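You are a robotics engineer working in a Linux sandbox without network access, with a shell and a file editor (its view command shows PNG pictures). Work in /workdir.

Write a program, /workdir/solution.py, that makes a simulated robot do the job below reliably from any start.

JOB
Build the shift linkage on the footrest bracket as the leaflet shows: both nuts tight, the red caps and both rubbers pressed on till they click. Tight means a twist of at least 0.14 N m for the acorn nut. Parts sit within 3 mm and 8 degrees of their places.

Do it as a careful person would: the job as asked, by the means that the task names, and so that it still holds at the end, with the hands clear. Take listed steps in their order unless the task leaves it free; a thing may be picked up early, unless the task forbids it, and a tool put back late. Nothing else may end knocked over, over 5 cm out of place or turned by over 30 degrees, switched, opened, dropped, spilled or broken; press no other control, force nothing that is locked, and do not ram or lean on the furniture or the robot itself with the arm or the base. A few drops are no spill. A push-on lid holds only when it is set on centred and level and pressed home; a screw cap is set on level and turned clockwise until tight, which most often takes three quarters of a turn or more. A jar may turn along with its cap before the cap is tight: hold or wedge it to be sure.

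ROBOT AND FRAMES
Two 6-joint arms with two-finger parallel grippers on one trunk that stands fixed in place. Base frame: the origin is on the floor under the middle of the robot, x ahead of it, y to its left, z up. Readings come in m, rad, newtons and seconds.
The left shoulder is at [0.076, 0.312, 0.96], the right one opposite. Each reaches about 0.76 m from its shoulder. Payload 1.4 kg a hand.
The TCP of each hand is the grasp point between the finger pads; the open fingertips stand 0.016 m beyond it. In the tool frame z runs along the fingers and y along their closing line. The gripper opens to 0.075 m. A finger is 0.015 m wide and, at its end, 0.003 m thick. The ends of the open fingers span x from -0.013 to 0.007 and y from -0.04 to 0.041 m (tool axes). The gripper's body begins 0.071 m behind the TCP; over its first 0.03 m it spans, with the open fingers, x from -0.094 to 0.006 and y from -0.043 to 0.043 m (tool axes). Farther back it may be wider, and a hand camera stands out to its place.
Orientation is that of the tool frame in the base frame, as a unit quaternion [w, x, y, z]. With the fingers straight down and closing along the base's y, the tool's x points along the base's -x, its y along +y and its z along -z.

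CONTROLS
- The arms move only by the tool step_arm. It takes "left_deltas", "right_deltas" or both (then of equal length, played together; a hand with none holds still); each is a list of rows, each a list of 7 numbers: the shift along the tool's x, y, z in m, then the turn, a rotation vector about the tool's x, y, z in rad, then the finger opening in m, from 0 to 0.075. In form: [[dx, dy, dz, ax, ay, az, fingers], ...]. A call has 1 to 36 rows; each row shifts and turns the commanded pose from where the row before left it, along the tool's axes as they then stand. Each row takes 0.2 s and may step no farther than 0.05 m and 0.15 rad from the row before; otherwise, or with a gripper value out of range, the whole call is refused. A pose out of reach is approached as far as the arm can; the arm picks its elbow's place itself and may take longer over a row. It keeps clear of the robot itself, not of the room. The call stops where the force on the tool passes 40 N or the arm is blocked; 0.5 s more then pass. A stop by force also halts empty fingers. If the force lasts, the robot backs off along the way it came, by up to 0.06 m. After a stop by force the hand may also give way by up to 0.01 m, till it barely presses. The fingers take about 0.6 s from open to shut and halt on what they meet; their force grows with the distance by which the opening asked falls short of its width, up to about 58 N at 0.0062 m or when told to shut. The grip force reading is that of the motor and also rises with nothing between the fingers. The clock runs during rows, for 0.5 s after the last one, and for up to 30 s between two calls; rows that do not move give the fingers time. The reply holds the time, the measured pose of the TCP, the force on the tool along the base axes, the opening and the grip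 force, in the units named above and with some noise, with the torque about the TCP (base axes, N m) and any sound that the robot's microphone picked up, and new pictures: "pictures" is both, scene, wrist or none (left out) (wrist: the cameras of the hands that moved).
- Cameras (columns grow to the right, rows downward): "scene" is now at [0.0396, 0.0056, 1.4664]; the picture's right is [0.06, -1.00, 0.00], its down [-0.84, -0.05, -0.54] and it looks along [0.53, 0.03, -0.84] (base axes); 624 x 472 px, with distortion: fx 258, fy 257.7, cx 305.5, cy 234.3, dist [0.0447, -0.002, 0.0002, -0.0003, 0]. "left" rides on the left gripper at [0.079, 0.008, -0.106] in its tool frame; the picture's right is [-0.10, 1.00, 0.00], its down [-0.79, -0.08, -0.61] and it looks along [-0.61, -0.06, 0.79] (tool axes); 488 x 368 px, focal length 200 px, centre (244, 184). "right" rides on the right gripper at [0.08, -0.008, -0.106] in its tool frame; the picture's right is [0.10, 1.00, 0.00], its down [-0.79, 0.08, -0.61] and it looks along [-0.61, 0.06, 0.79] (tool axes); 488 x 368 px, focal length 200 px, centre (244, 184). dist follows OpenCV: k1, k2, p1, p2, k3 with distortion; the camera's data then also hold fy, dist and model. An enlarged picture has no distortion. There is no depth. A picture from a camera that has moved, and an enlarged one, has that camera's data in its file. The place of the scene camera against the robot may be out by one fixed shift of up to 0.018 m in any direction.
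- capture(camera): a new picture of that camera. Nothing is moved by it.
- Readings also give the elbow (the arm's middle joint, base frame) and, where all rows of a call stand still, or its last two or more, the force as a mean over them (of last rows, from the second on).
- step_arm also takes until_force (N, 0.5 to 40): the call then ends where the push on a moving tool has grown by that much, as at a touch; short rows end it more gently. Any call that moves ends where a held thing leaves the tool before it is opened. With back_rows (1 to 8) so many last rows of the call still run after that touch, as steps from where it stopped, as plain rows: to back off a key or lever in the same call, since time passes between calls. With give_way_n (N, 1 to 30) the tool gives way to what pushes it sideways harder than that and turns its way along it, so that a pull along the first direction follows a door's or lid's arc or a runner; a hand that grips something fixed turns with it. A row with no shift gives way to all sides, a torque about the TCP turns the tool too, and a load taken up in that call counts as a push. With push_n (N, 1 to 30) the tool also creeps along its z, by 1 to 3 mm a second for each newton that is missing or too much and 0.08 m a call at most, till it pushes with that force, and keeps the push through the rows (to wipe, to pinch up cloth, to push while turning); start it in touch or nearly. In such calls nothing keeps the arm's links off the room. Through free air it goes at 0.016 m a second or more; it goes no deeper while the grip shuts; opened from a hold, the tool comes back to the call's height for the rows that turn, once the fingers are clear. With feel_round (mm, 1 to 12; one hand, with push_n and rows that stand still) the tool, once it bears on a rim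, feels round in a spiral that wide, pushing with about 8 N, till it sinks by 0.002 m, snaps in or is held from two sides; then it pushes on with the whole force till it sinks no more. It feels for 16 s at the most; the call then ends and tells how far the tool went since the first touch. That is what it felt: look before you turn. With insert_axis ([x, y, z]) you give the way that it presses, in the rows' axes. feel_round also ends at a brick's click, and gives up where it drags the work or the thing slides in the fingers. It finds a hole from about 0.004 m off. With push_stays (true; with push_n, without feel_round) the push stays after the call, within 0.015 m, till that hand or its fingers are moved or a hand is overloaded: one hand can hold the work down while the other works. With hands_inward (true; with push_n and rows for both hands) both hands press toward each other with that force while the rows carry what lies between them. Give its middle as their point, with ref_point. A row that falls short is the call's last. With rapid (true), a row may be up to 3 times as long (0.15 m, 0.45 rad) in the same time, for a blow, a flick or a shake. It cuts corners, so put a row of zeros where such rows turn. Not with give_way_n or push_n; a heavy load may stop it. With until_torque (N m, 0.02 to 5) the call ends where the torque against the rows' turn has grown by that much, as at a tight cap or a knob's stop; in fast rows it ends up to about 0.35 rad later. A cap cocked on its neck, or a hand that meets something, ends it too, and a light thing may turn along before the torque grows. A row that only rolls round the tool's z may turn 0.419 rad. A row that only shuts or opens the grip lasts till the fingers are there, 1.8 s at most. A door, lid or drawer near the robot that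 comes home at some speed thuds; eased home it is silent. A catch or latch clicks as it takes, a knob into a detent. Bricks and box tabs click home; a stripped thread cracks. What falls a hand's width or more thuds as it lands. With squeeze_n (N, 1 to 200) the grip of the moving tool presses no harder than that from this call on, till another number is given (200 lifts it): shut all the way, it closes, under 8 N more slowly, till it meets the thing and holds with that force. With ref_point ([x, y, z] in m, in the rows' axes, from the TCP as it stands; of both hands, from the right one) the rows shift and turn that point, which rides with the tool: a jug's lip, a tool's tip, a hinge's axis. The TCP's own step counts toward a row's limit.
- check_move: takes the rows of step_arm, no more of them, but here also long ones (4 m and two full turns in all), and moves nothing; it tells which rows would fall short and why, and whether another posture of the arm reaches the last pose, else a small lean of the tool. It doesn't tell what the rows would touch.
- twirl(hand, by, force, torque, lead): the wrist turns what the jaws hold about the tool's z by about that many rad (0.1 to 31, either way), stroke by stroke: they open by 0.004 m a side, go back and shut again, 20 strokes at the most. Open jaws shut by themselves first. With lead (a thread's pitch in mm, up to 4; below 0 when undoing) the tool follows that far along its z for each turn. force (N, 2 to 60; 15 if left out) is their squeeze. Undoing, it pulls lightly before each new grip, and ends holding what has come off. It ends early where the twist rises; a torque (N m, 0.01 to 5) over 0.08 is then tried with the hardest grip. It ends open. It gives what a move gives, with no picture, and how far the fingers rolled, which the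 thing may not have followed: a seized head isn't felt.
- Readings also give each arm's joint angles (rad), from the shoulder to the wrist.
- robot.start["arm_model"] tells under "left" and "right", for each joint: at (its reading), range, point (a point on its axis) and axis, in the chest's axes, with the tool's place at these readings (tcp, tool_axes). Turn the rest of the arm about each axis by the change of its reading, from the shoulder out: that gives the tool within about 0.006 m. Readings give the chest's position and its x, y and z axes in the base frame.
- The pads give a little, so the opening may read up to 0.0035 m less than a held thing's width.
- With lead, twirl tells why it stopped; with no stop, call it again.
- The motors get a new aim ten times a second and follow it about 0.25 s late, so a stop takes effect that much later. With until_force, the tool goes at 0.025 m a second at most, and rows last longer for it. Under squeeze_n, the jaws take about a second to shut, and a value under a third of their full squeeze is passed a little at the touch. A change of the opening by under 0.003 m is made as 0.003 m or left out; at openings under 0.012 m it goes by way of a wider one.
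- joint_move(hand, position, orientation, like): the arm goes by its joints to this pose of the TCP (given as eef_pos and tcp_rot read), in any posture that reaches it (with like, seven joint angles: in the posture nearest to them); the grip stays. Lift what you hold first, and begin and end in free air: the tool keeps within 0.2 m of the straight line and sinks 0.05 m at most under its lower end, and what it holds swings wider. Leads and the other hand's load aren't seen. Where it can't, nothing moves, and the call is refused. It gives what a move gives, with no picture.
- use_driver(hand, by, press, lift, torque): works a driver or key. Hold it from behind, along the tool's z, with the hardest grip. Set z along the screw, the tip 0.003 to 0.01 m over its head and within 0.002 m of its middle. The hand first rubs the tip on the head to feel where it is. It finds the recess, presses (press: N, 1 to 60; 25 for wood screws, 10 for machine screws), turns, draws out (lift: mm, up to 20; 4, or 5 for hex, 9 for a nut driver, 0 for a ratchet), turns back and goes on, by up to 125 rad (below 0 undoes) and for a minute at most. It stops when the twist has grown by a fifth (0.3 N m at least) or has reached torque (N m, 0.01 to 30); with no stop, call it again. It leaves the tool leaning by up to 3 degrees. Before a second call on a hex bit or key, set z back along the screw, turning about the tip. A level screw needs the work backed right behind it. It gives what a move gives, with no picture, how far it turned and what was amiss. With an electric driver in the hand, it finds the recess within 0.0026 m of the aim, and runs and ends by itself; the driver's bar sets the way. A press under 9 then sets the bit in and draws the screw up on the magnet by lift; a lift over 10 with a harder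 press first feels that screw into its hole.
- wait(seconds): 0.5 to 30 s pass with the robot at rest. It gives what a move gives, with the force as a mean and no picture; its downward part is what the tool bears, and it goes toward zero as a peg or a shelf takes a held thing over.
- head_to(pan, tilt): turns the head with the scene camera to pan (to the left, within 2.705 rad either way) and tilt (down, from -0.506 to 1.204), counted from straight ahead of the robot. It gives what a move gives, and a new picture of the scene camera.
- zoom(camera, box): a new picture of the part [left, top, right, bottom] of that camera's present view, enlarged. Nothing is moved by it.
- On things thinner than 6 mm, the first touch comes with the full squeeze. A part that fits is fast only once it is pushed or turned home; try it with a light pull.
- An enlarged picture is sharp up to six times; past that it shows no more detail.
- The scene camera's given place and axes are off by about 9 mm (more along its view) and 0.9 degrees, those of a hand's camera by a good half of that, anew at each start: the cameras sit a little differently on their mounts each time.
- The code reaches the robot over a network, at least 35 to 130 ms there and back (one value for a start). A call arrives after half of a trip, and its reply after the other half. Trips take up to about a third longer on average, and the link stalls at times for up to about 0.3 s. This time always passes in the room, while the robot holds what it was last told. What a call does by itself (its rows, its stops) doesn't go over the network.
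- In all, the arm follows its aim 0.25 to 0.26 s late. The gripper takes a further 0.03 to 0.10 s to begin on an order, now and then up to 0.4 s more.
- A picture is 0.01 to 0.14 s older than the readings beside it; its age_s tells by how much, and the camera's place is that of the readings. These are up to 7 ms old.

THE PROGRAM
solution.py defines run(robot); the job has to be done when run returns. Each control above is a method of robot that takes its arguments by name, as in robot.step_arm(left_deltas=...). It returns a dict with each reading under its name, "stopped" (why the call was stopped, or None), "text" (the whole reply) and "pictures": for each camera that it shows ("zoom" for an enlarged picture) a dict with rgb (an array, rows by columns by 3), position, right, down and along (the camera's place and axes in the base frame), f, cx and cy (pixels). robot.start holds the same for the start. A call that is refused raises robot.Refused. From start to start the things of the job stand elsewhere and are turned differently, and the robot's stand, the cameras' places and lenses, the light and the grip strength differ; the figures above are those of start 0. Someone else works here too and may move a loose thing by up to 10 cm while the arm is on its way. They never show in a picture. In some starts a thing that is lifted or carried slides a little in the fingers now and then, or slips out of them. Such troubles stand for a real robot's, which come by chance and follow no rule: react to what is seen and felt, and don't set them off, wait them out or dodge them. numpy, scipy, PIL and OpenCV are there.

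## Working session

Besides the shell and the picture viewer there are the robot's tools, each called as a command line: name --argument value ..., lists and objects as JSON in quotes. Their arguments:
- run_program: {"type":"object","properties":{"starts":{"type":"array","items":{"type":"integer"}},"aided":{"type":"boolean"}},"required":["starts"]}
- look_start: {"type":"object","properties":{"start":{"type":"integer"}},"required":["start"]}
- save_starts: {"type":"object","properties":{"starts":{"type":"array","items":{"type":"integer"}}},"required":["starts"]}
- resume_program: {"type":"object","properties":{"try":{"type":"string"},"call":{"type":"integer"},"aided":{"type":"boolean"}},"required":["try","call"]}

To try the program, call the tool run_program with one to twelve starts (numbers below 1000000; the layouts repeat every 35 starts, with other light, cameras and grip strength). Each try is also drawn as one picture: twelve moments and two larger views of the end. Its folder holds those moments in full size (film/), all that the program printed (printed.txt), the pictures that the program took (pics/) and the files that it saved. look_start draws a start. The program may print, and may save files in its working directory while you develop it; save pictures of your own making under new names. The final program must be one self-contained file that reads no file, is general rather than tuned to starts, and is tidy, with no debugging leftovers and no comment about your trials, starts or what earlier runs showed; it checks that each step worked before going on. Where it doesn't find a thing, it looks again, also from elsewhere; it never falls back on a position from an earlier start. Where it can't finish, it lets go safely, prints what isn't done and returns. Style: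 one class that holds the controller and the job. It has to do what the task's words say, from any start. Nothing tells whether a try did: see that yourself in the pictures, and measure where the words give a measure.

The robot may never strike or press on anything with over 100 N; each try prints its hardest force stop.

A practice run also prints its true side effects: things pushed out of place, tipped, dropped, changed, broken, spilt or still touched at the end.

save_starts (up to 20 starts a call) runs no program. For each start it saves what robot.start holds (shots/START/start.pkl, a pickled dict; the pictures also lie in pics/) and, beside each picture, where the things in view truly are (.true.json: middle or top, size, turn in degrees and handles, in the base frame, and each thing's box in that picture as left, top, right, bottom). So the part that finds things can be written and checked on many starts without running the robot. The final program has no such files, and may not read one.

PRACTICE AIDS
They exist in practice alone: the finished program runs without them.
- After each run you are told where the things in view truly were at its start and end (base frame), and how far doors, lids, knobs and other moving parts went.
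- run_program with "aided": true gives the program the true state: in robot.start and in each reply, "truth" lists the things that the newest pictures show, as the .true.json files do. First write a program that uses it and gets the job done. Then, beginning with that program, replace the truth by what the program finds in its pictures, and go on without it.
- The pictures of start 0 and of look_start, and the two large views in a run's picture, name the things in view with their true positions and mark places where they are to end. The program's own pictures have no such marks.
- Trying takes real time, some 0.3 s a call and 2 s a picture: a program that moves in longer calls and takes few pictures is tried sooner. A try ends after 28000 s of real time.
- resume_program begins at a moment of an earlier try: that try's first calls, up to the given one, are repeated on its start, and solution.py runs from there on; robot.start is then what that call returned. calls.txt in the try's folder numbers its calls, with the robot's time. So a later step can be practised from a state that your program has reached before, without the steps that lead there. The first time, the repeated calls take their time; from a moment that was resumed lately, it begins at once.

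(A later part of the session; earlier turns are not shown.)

View /workdir/tmp/a.png

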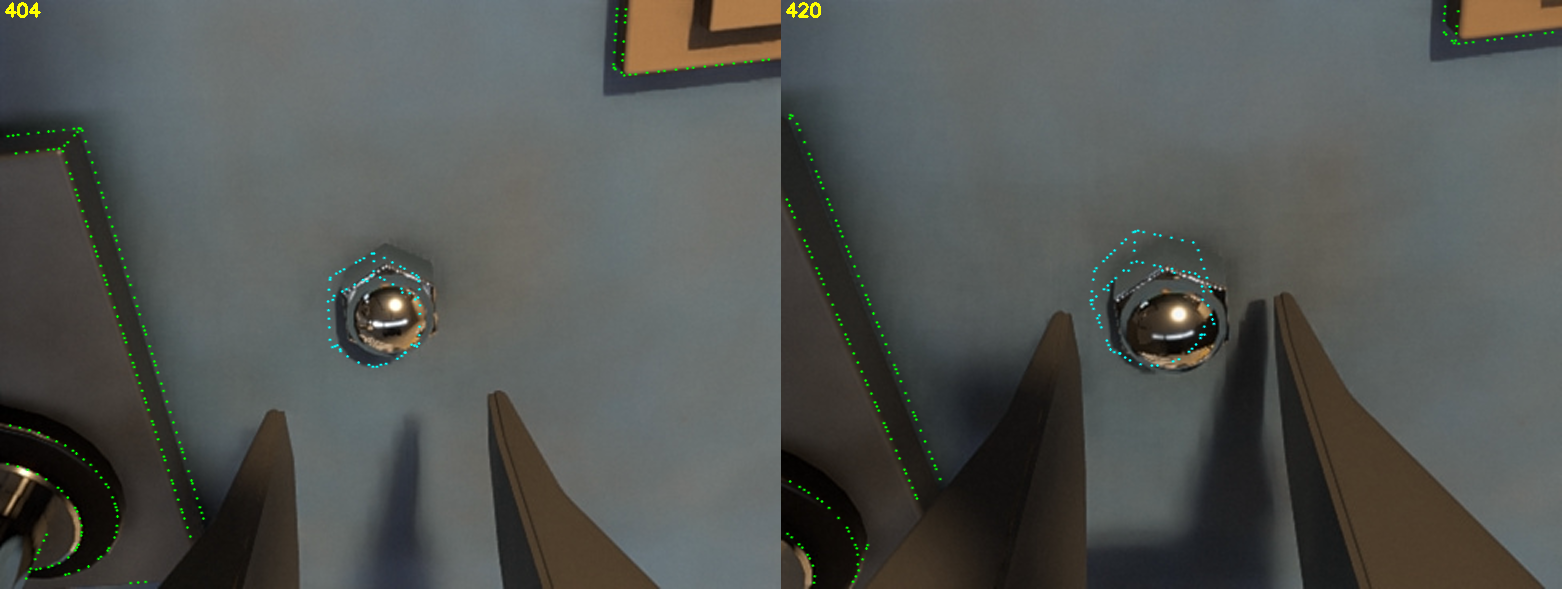

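```bash
cd /workdir && wc -l src/*.py dev/*.py && cat src/a_geom.py src/b_shape.py src/c_parts.py
```

```text
   152 src/a_geom.py
   114 src/b_shape.py
   238 src/c_parts.py
   152 src/d_vision.py
   255 src/e_find.py
    81 src/f_arm.py
   202 src/g_plan.py
    46 src/h_steps.py
   653 src/i_ctrl.py
    67 dev/base.py
    10 dev/build.py
    46 dev/bundle.py
    14 dev/cmp.py
    16 dev/cmp2.py
    33 dev/common.py
    11 dev/crop.py
    17 dev/d1.py
    28 dev/drop.py
    26 dev/e1.py
    25 dev/e2.py
    42 dev/e3.py
    29 dev/e4.py
    17 dev/e5.py
    39 dev/e6.py
    50 dev/f1.py
    17 dev/fp.py
     8 dev/h2.py
    13 dev/h3.py
    12 dev/h4.py
     9 dev/h5.py
    17 dev/h6.py
    18 dev/h7.py
    13 dev/h8.py
     4 dev/h9.py
    11 dev/hd.py
    95 dev/hooks.py
    25 dev/k1.py
     9 dev/k2.py
    15 dev/k3.py
    16 dev/k4.py
    18 dev/k5.py
    24 dev/k6.py
    40 dev/k7.py
    11 dev/k8.py
    29 dev/k9.py
     9 dev/lg.py
    16 dev/lk.py
    11 dev/lz.py
    30 dev/m1.py
    20 dev/m2.py
    10 dev/m3.py
    34 dev/m4.py
    15 dev/m5.py
    12 dev/m6.py
    27 dev/n1.py
    30 dev/n2.py
    22 dev/n3.py
    15 dev/n4.py
    14 dev/n5.py
    13 dev/p1.py
     8 dev/p2.py
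    19 dev/p3.py
    13 dev/probe.py
    10 dev/q1.py
    18 dev/q2.py
    20 dev/q3.py
     8 dev/r1.py
    18 dev/r2.py
    14 dev/refit.py
    73 dev/s1.py
    17 dev/s2.py
    14 dev/show.py
    22 dev/st.py
    12 dev/steady.py
     3 dev/sub.py
    30 dev/truth.py
   226 dev/vis.py
     5 dev/x0.py
    11 dev/x1.py
     9 dev/x2.py
    17 dev/x3.py
    18 dev/x4.py
    11 dev/x5.py
    17 dev/x6.py
  3658 total
"""Builds the shift linkage on the footrest bracket with two arms and three cameras.

Lengths are in mm and angles in rad. Poses are 4 x 4 matrices in the work frame, which has its
origin on the tray floor under the middle of the bracket, y along the bracket and z up.
"""
import re
from itertools import product
from types import SimpleNamespace as Record

import cv2
import numpy as np
from scipy.spatial.transform import Rotation

DEG = np.pi / 180
EX, EY, EZ = np.eye(3)
EYE = np.eye(4)
HANDS = ("left", "right")


# ---------------------------------------------------------------- rigid motions

def unit(v):
    return v / np.maximum(np.linalg.norm(v, axis=-1, keepdims=True), 1e-12)


def rot(vector):
    vector = np.array(vector, float)
    return Rotation.from_rotvec(vector.reshape(-1, 3)).as_matrix().reshape(*vector.shape, 3)


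def rotvec(R):
    return Rotation.from_matrix(np.array(R).reshape(-1, 3, 3)).as_rotvec().reshape(R.shape[:-1])


def pose(p=(0, 0, 0), R=np.eye(3)):
    p = np.asarray(p, float)
    T = np.zeros((*np.broadcast_shapes(p.shape[:-1], R.shape[:-2]), 4, 4))
    T[..., :3, :3], T[..., :3, 3], T[..., 3, 3] = R, p, 1
    return T


def turn(axis, angle):
    return pose(R=rot(np.multiply.outer(angle, axis)))


def inv(T):
    R = np.swapaxes(T[..., :3, :3], -1, -2)
    return pose(-(R @ T[..., :3, 3:])[..., 0], R)


def apply(T, points):
    points = np.asarray(points, float)
    shift = T[..., :3, 3] if points.ndim == 1 else T[..., None, :3, 3]
    return points @ np.swapaxes(T[..., :3, :3], -1, -2) + shift


def nudged(T, step):
    """T shifted, and turned about its own origin, by a step along the outer axes."""
    return pose(T[..., :3, 3] + step[..., :3], rot(step[..., 3:]) @ T[..., :3, :3])


def gap(A, B):
    """The step that nudges A into B."""
    R = B[..., :3, :3] @ np.swapaxes(A[..., :3, :3], -1, -2)
    return np.concatenate([B[..., :3, 3] - A[..., :3, 3], rotvec(R)], -1)


def raised(T, height):
    return pose(np.multiply.outer(height, EZ)) @ T


def wrap(angle, period=2 * np.pi):
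    return (angle + period / 2) % period - period / 2


def angle_about(axis, a, b):
    def dot(u, v):
        return (u * v).sum(-1)
    return np.arctan2(dot(np.cross(a, b), axis), dot(a, b) - dot(a, axis) * dot(b, axis))


def heading(T):
    return np.arctan2(T[..., 1, 0], T[..., 0, 0])


def downward(yaw, lean=0.0):
    """Fingers down with the camera on the side opposite yaw; they lean toward yaw by lean."""
    return turn(EZ, yaw) @ turn(EY, np.pi - np.asarray(lean))


# ---------------------------------------------------------------- arm kinematics

def make_chain(model, chest):
    used = [0, 1, 3, 4, 5, 6]
    points = (np.array(model["point"])[used] + chest) * 1000
    axes = unit(np.array(model["axis"])[used])
    axes[2] = axes[3] = axes[1]
    tool = pose((np.array(model["tcp"]) + chest) * 1000,
                Rotation.from_matrix(np.transpose(model["tool_axes"])).as_matrix())
    wrist = points[5] + axes[5] * ((points[4] - points[5]) @ axes[5])
    return Record(at=np.array(model["at"])[used], limits=np.array(model["range"])[used],
                  points=points, axes=axes, tool=tool, wrist=wrist)


def forward(chain, q):
    """Tool poses and Jacobians for joint angles."""
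    T, axes, points = EYE, [], []
    for axis, point, angle in zip(chain.axes, chain.points, np.moveaxis(q - chain.at, -1, 0)):
        T = T @ pose(point) @ turn(axis, angle) @ pose(-point)
        axes.append(T[..., :3, :3] @ axis)
        points.append(apply(T, point))
    T = T @ chain.tool
    columns = [np.concatenate([np.cross(a, T[..., :3, 3] - p), a], -1) for a, p in zip(axes, points)]
    return T, np.stack(columns, -1)


def backward(chain, T):
    """Joint angles for tool poses; the elbow's is NaN where the arm is too short."""
    p, a = chain.points, chain.axes
    out = unit(np.cross(a[1], EZ))
    out *= np.sign(out @ (chain.wrist - p[0]))
    up = np.cross(a[1], out)

    def flat(v):
        return v @ out + 1j * (v @ up)

    M = T @ inv(chain.tool)
    swing = angle_about(a[0], out, apply(M, chain.wrist) - p[0])
    M = pose(p[0]) @ turn(a[0], -swing) @ pose(-p[0]) @ M
    roll_axis = M[..., :3, :3] @ a[5]
    bend_axis = unit(np.cross(a[1], roll_axis)) * np.sign(np.cross(a[1], a[5]) @ a[4])
    pitch = np.angle(flat(bend_axis) / flat(a[4]))
    reach = flat(apply(M, chain.wrist) - p[1]) - flat(chain.wrist - p[3]) * np.exp(1j * pitch)
    upper, fore = flat(p[2] - p[1]), flat(p[3] - p[2])
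    with np.errstate(invalid="ignore"):
        fold = np.arccos((abs(reach) ** 2 - abs(upper) ** 2 - abs(fore) ** 2) / (2 * abs(upper * fore)))
    elbow = fold * np.sign(np.angle(fore / upper)) - np.angle(fore / upper)
    shoulder = np.angle(reach) - np.angle(upper + fore * np.exp(1j * elbow))
    R = rot(np.multiply.outer(pitch, a[1]))
    bend = angle_about(bend_axis, R @ a[5], roll_axis)
    roll = angle_about(roll_axis, bend_axis, M[..., :3, :3] @ a[4])
    q = chain.at + np.stack([swing, shoulder, elbow, pitch - shoulder - elbow, bend, roll], -1)
    middle = chain.limits.mean(1)
    return middle + wrap(q - middle)


def joint_room(chain, q):
    """How far the nearest joint is from its limit."""
    room = np.minimum(q - chain.limits[:, 0], chain.limits[:, 1] - q)
    return np.nan_to_num(room, nan=-1.0).min(-1)


# ---------------------------------------------------------------- shapes

def circle(radius, at=(0, 0), corners=32, span=(0, 360)):
    angles = np.linspace(*span, corners, endpoint=span != (0, 360)) * DEG
    return np.c_[np.cos(angles), np.sin(angles)] * radius + at


def rectangle(length, width, at=(0, 0), radius=0):
    corners = np.array([[1, 1], [-1, 1], [-1, -1], [1, -1]]) * [length / 2 - radius, width / 2 - radius]
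    if not radius:
        return corners + at
    return np.vstack([circle(radius, c + at, 6, (90 * k, 90 * k + 90)) for k, c in enumerate(corners)])


def solid(outline, low, high, top=None, at=EYE, rims="lh", bore=False, sides=True):
    """A convex outline drawn up from low to high. rims names the ends that show as edges."""
    count = len(outline)
    A = np.c_[outline, np.full(count, low)]
    B = np.c_[outline if top is None else top, np.full(count, high)]
    A2, B2, up = np.roll(A, -1, 0), np.roll(B, -1, 0), np.tile(EZ, (count, 1))
    normals = unit(np.cross(A2 - A + B2 - B, B - A))
    before = np.roll(normals, 1, 0)
    edges = [np.zeros((0, 13))]
    if "l" in rims:
        edges.append(np.c_[A, A2, -up if bore else normals, -up, np.zeros(count)])
    if "h" in rims:
        edges.append(np.c_[B, B2, up if bore else normals, up, np.zeros(count)])
    if sides and not bore:
        edges.append(np.c_[A, B, normals, before, (normals * before).sum(1) > 0.85])
    edges, R = np.vstack(edges), at[:3, :3]
    faces = np.vstack([normals, -EZ, EZ]) @ R.T
    corners = apply(at, np.vstack([A, B]))
    middle = corners.mean(0)
    return Record(
        edges=np.c_[apply(at, edges[:, :3]), apply(at, edges[:, 3:6]),
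                    edges[:, 6:9] @ R.T, edges[:, 9:12] @ R.T, edges[:, 12]],
        faces=faces, offsets=(faces * apply(at, np.vstack([A, A[0], B[0]]))).sum(1), bore=bore,
        corners=corners, middle=middle, radius=np.linalg.norm(corners - middle, axis=1).max())


def cylinder(radius, low, high, centre=(0, 0), top=None, corners=32, **options):
    top = None if top is None else circle(top, centre, corners)
    return solid(circle(radius, centre, corners), low, high, top, **options)


def dome(radius, low, high, centre=(0, 0), tiers=5):
    """Half an ellipsoid; the seams between its tiers show only where they lie on its outline."""
    angles = np.linspace(0, 1.45, tiers + 1)
    radii, levels = radius * np.cos(angles), low + (high - low) * np.sin(angles)
    solids = [cylinder(radii[k], *levels[k:k + 2], centre, radii[k + 1], 24, rims="h") for k in range(tiers)]
    for lower, upper in zip(solids, solids[1:] + solids[-1:]):
        lower.edges[:24, 9:12], lower.edges[:24, 12] = upper.faces[:24], 1
    return solids


def stud(radius, low, high, centre, chamfer, top=None):
    return [cylinder(radius, low, high - chamfer, centre, corners=20, rims=""),
            cylinder(radius, high - chamfer, high, centre, top or radius - chamfer, 20, rims="h")]


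def bar(length, half_width, height, direction):
    outline = np.vstack([[12, -half_width], circle(half_width, (length, 0), 9, (-90, 90)), [12, half_width]])
    return solid(outline, 0, height, at=turn(EZ, direction))


def make_shape(solids, like=None):
    """Solids together with points along their edges."""
    edges = np.vstack([s.edges for s in solids])
    owner = np.concatenate([np.full(len(s.edges), k) for k, s in enumerate(solids)])
    counts = np.maximum(1, np.linalg.norm(edges[:, 3:6] - edges[:, :3], axis=1).round()).astype(int)
    index = np.repeat(np.arange(len(edges)), counts)
    share = np.concatenate([(np.arange(n) + 0.5) / n for n in counts])
    if like is not None:
        index, share = like.index, like.share
    edges, owner = edges[index], owner[index]
    points = edges[:, :3] + (edges[:, 3:6] - edges[:, :3]) * share[:, None]
    keep = np.ones(len(points), bool)
    for k, s in enumerate(solids):
        if not s.bore and like is None:
            depth = points @ s.faces.T - s.offsets
            buried = (depth < 0.05).all(1) & ((depth > -0.3).sum(1) <= 1)
            keep &= ~(buried & (owner != k) & ~np.array([o.bore for o in solids])[owner])
    edges = edges[keep]
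    return Record(solids=[s for s in solids if not s.bore], points=points[keep], index=index[keep], share=share[keep],
                  along=unit(edges[:, 3:6] - edges[:, :3]), normals=(edges[:, 6:9], edges[:, 9:12]),
                  smooth=edges[:, 12] > 0)


def squashed(shape, direction, factor):
    stretch = np.eye(3) + (factor - 1) * np.outer(direction, direction)
    back = np.linalg.inv(stretch)
    solids = [Record(**{**vars(s), "faces": s.faces @ back}) for s in shape.solids]
    return Record(**{**vars(shape), "solids": solids, "points": shape.points @ stretch,
                     "normals": [normals @ back for normals in shape.normals]})


def hidden(shape, eye, points, slack=0.15):
    """Which points the shape covers, seen from eye; a negative slack widens the shape."""
    rays = points - eye
    lengths = (rays * rays).sum(1)
    covered = np.zeros(len(points), bool)
    for s in shape.solids:
        share = np.clip(rays @ (s.middle - eye) / lengths, 0, 1)
        miss = eye + share[:, None] * rays - s.middle
        near = np.flatnonzero(((miss * miss).sum(1) < (s.radius + 2) ** 2) & ~covered)
        if len(near):
            speed = rays[near] @ s.faces.T
            with np.errstate(all="ignore"):
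                meet = (s.offsets - slack - s.faces @ eye) / speed
            enter = np.maximum(np.where(speed < 0, meet, 0).max(1), 0)
            covered[near] = enter < np.minimum(np.where(speed >= 0, meet, 1).min(1), 1)
    return covered


# ---------------------------------------------------------------- the station, the parts, the hand

PIVOT, SHAFT, POST = (-5, 40), (-5, -100), (20, 100)
CRANK = 45
TOE = (75, -30)
TRAY = (-125, 175, -330, 330)
MAT_LEVEL = -4
PERCHES = {"rod": (120, -10, 16), "washer": (-75, 255, 14)}


def casting_outline(inset):
    return np.vstack([circle(21.31 - inset, SHAFT, 10, (181, 354)), circle(23.27 - inset, POST, 10, (-6, 148)),
                      [inset - 28.56, 44.49]])


def fixture_solids():
    return [
        solid(rectangle(109.41, 269.42), 1.57, 14),
        solid(casting_outline(0), 14, 21.52),
        solid(casting_outline(0), 21.52, 23.90, casting_outline(1.8), rims="", sides=False),
        *[cylinder(16.18, 23.90, 26, centre) for centre in (PIVOT, SHAFT, POST)],
        *[cylinder(7.02, 23.90, 27.06, (0, y), corners=6, rims="h", sides=False) for y in (-5, -55)],
        *stud(5.05, 26, 55.77, PIVOT, 0.98),
        solid(rectangle(12.12, 12.12, SHAFT), 26, 42.67, rims="h"),
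        *stud(5.05, 42.67, 55.77, SHAFT, 0.98),
        *stud(8.85, 26, 106.57, POST, 4, top=6.25),
        solid(rectangle(35.03, 169.97, (120, -10)), 1.57, 8),
        *[solid(rectangle(25.78, 19.76, (120, y)), 8, 16.05, rims="h") for y in (60, -80)],
        solid(rectangle(39.91, 39.91, (-75, 255)), 1.57, 8)]


def rim_solids():
    solids = []
    for out, half, yaw in ((147.15, 310, 0), (147.15, 310, 180), (327.17, 130, 90), (327.17, 130, 270)):
        side = pose([25, 0, 5.02]) @ turn(EZ, yaw * DEG) @ pose([out, 0, 0])
        solids += [cylinder(2.33, -half, half, corners=12, rims="", at=side @ turn(EX, np.pi / 2)),
                   solid(rectangle(1.6, 2 * half), -9, 0, at=side, rims="", sides=False)]
    return solids


def bushing_solids():
    return [cylinder(14, 0, 3.8), cylinder(8.95, 3.8, 15.8), cylinder(5.35, 0, 15.8, bore=True)]


def lever_solids():
    return [cylinder(17.9, 0, 11.9), cylinder(9.3, 0, 11.9, bore=True),
            bar(CRANK, 7.5, 11.5, np.pi), bar(np.hypot(*TOE), 7.5, 11.5, np.arctan2(*TOE[::-1])),
            *stud(3, 11.5, 27.7, (-CRANK, 0), 0.6), *stud(4.95, 11.5, 47.6, TOE, 2.5, top=3.4)]


def washer_solids():
    return [cylinder(13.9, 0, 2.9), cylinder(5.9, 0, 2.9, bore=True)]


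def arm_solids():
    return [cylinder(15.95, 0, 18.5), solid(rectangle(12.5, 12.5), 0, 18.5, bore=True),
            bar(CRANK, 7.8, 15.5, np.pi), *stud(2.9, 15.5, 32.6, (-CRANK, 0), 0.6)]


def nut_solids():
    return [cylinder(10.95, 0, 10.6, corners=6), cylinder(10.95, 10.6, 10.8, top=10.3, corners=6, rims="h", sides=False),
            *dome(9.15, 10.8, 18.9)]


def rod_solids():
    ends = [(0, 70), (0, -70)]
    return [*[cylinder(8.9, 0, 8, end) for end in ends], *[cylinder(3.4, 0, 8, end, bore=True) for end in ends],
            *[solid(rectangle(7.0, 16, (0, y)), 0.9, 7.1) for y in (54, -54)],
            cylinder(3.2, -46, 46, corners=16, at=pose([0, 0, 4]) @ turn(EX, np.pi / 2), rims="")]


def cap_solids():
    return [cylinder(7.5, 0, 11.7), cylinder(7.5, 11.7, 14, top=1, rims="")]


def rubber_solids(radius, core, bore, chamfer, ribs, neck, lip, length, crown):
    return [*[cylinder(radius, low, high, corners=24) for low, high in ribs],
            cylinder(chamfer, 0, ribs[0][0], top=radius, corners=24, rims="l"),
            cylinder(core, 1, neck, corners=24, rims=""), cylinder(bore, 0, 10, corners=24, rims="l", bore=True),
            cylinder(core, neck, lip, top=radius, corners=24, rims="h"),
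            cylinder(radius, lip, length, top=crown, corners=24, rims="h")]


def peg_rubber_solids():
    ribs = [(1.7, 6.5)] + [(3.05 + 8.66 * k, 6.5 + 8.66 * k) for k in range(1, 9)]
    return rubber_solids(16.95, 15.65, 10.4, 16.1, ribs, 80, 85.2, 87.3, 13.9)


def toe_rubber_solids():
    ribs = [(1.35 + 7.75 * k, 4.5 + 7.75 * k) for k in range(5)]
    return rubber_solids(11, 9.75, 6.4, 10, ribs, 39.4, 41.1, 43.1, 8.1)


FINGER_LAYERS = [  # z, then the back in x and the inner and outer face in y; the front is at x = 6
    (16, -4.74, 0, 2.37), (14, -6.67, 0, 3.05), (4, -16.16, 0, 4.84), (-8, -26.8, 0.63, 6.91),
    (-14, -32.2, 1.02, 8.7), (-22, -39.6, 1.52, 12.11), (-34, -50.12, 2.24, 17.15), (-44, -60.28, 2.86, 21.34)]


def finger_solids(side, opening=0):
    outlines = [np.array([[6, outer], [back, outer], [back, inner], [6, inner]])[::side] * [1, side]
                + [0, side * opening / 2] for _, back, inner, outer in FINGER_LAYERS]
    return [solid(outlines[k + 1], FINGER_LAYERS[k + 1][0], FINGER_LAYERS[k][0], outlines[k], rims="" if k else "h")
            for k in range(len(outlines) - 1)]


FIXTURES = make_shape(fixture_solids())
STATION = make_shape(fixture_solids() + rim_solids())
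FINGERS = {side: make_shape(finger_solids(side)) for side in (1, -1)}
PALM = make_shape([solid(rectangle(100, 130, (-44, 0)), -200, -44)])


def hand_screens(opening):
    return [(FINGERS[side], pose([0, side * opening / 2, 0]), -0.7) for side in (1, -1)] + [(PALM, EYE, -0.7)]


def box_points(low, high, spacing):
    axes = [np.linspace(a, b, int(np.ceil((b - a) / spacing)) + 1) for a, b in zip(low, high)]
    points = np.array(list(product(*axes)))
    return points[(np.isclose(points, low) | np.isclose(points, high)).any(1)]


BODY_POINTS = np.vstack([box_points((-100, -55, -100), (8, 55, -53), 24),
                         box_points((-80, -38, -240), (-8, 38, -120), 40),
                         apply(pose([79.5, 0, -106]) @ turn(EY, -0.66), box_points((-60, -21, -14), (13, 21, 13), 22))])


def finger_points():
    layers, points = np.array(FINGER_LAYERS)[::-1], []
    for z in (16, 11, 5, -2, -10, -19, -28, -37, -45):
        back, inner, outer = (np.interp(z, layers[:, 0], layers[:, k]) for k in (1, 2, 3))
        points += product(np.linspace(back, 6, int((6 - back) / (7 if z > -5 else 12)) + 2),
                          np.outer([-1, 1], [inner + 0.01, outer]).ravel(), [z])
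    return np.array(points)


HAND_POINTS = np.vstack([finger_points(), BODY_POINTS])
HAND_MARGINS = np.digitize(-HAND_POINTS[:, 2], [5, 40])


def hand_points(opening):
    outward = np.sign(HAND_POINTS[:, 1:2]) * (HAND_POINTS[:, 2:] > -50) * EY
    return HAND_POINTS + np.multiply.outer(opening, outward) / 2


LEANS = (-20, -10, 0, 10, 20, 30, 38, 45)


def rest(width, tips, yaws=(0,), spots=((0, 0),), leans=LEANS, lying=EYE, rolls=(EYE,)):
    """A way in which a part stands or lies on level ground, with the grips that take it from there.

    Of the fingertips' heights and their spots, the earlier ones are preferred.
    """
    grips, costs = [], []
    for (i, tip), (j, spot), yaw, lean, roll in product(enumerate(tips), enumerate(spots), yaws, leans, rolls):
        fingers = roll @ pose([*spot, tip + 0.8 * bool(lean)]) @ downward(yaw * DEG, lean * DEG)
        grips.append(inv(lying) @ fingers @ pose([-0.5 - 7 * np.sin(lean * DEG), 0, -16]))
        costs.append(0.5 * i + 0.3 * j + 2 * (1 + fingers[2, 2]))
    return Record(pose=lying, widths=np.full(len(grips), width), grips=np.array(grips), costs=np.array(costs))


def joined(a, b):
    """One rest with the grips of two; those of the second are a last resort."""
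    return Record(pose=a.pose, widths=np.r_[a.widths, b.widths], grips=np.vstack([a.grips, b.grips]),
                  costs=np.r_[a.costs, b.costs + 1.5])


def on_side(axis_height, length):
    return pose([-length / 2, 0, axis_height]) @ turn(EY, np.pi / 2)


def both_ways(*yaws):
    return [yaw + half for yaw in yaws for half in (0, 180)]


ROUND = 24


def turns(count):
    return turn(EZ, np.arange(count) * 2 * np.pi / count)


def make_kind(solids, symmetry, squeeze, *rests, soft=0):
    """A kind of part; soft is the diameter of one that gives in a grip.

    Grips in which the open hand would touch it are left out.
    """
    shape = make_shape(solids)
    for way in rests:
        way.lying = abs(way.pose[2, 2]) < 0.5
        way.turned = symmetry < ROUND or way.lying
        points = apply(way.grips, hand_points(way.widths + 10))
        free = np.all([(points @ s.faces.T - s.offsets > 2).any(-1)
                       | (np.linalg.norm(points - s.middle, axis=-1) > s.radius + 2) for s in shape.solids], (0, 2))
        way.grips, way.widths, way.costs = way.grips[free], way.widths[free], way.costs[free]
    return Record(shape=shape, symmetry=symmetry, squeeze=squeeze, rests=rests, soft=soft)


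ROD_ROLLS = pose([0, 0, 4]) @ turn(EY, np.arange(-40, 41, 10) * DEG) @ pose([0, 0, -4])
KINDS = {
    "bushing": make_kind(bushing_solids(), ROUND, 30, rest(17.6, [8.5, 10.5, 6.5])),
    "lever": make_kind(lever_solids(), 1, 45, rest(35.7, [2.5, 5], both_ways(-40, -25, -10, 5, 20))),
    "washer": make_kind(washer_solids(), ROUND, 25, rest(27.6, [-2.5, 0.5], leans=(-10, 0, 10, 20))),
    "arm": make_kind(arm_solids(), 1, 45, rest(31.7, [5, 9], both_ways(-40, -20, 0, 20, 40))),
    "nut": make_kind(nut_solids(), 6, 30, rest(19, [3.5, 6])),
    "rod": make_kind(rod_solids(), 2, 45, rest(6.2, [-2, 0.5], [-90], [(0, 0), (0, 18), (0, -18), (0, 34), (0, -34)],
                                               leans=(-10, 0, 10, 20, 30), rolls=ROD_ROLLS)),
    "cap": make_kind(cap_solids(), ROUND, 12, rest(14.9, [4, 6, 7.5])),
    "peg rubber": make_kind(peg_rubber_solids(), ROUND, 20,
                            rest(33, [4, 9, 12], both_ways(0), [(12, 0), (24, 0), (0, 0)], (-30, *LEANS), on_side(16.3, 87)),
                            rest(33, [58]), soft=33.9),
    "toe rubber": make_kind(toe_rubber_solids(), ROUND, 15,
                            joined(rest(21, [2, 5], both_ways(0), [(3, 0), (9, 0)], (-30, *LEANS), on_side(10.5, 43)),
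                                   rest(43, [2, 6, 9], both_ways(90), lying=on_side(10.5, 43))),
                            rest(21, [22]), soft=22),
}


def make_part(kind, T, way=None):
    """A part; score and merit tell how well the hand's and the head's camera last saw it there."""
    return Record(kind=kind, shape=KINDS[kind].shape, pose=T, way=way, score=0.0, merit=0.0, trust=0.0,
                  doubt=None, astray=None, fast=False)


def shape_in_grip(part, width):
    kind = KINDS[part.kind]
    return squashed(kind.shape, part.pose[1, :3], width / kind.soft) if width < kind.soft else kind.shape


def mouth(part, T):
    """Where the part's hole opens, in the tool frame that T leads to; of the rod's eyes, the one by the camera."""
    ends = [[0, 70, 4], [0, -70, 4]] if part.kind == "rod" else [[0, 0, 4]]
    return max(apply(T @ part.pose, ends), key=lambda point: point[0])


def ground_level(x, y):
    return 0 if TRAY[0] < x < TRAY[1] and TRAY[2] < y < TRAY[3] else MAT_LEVEL
```

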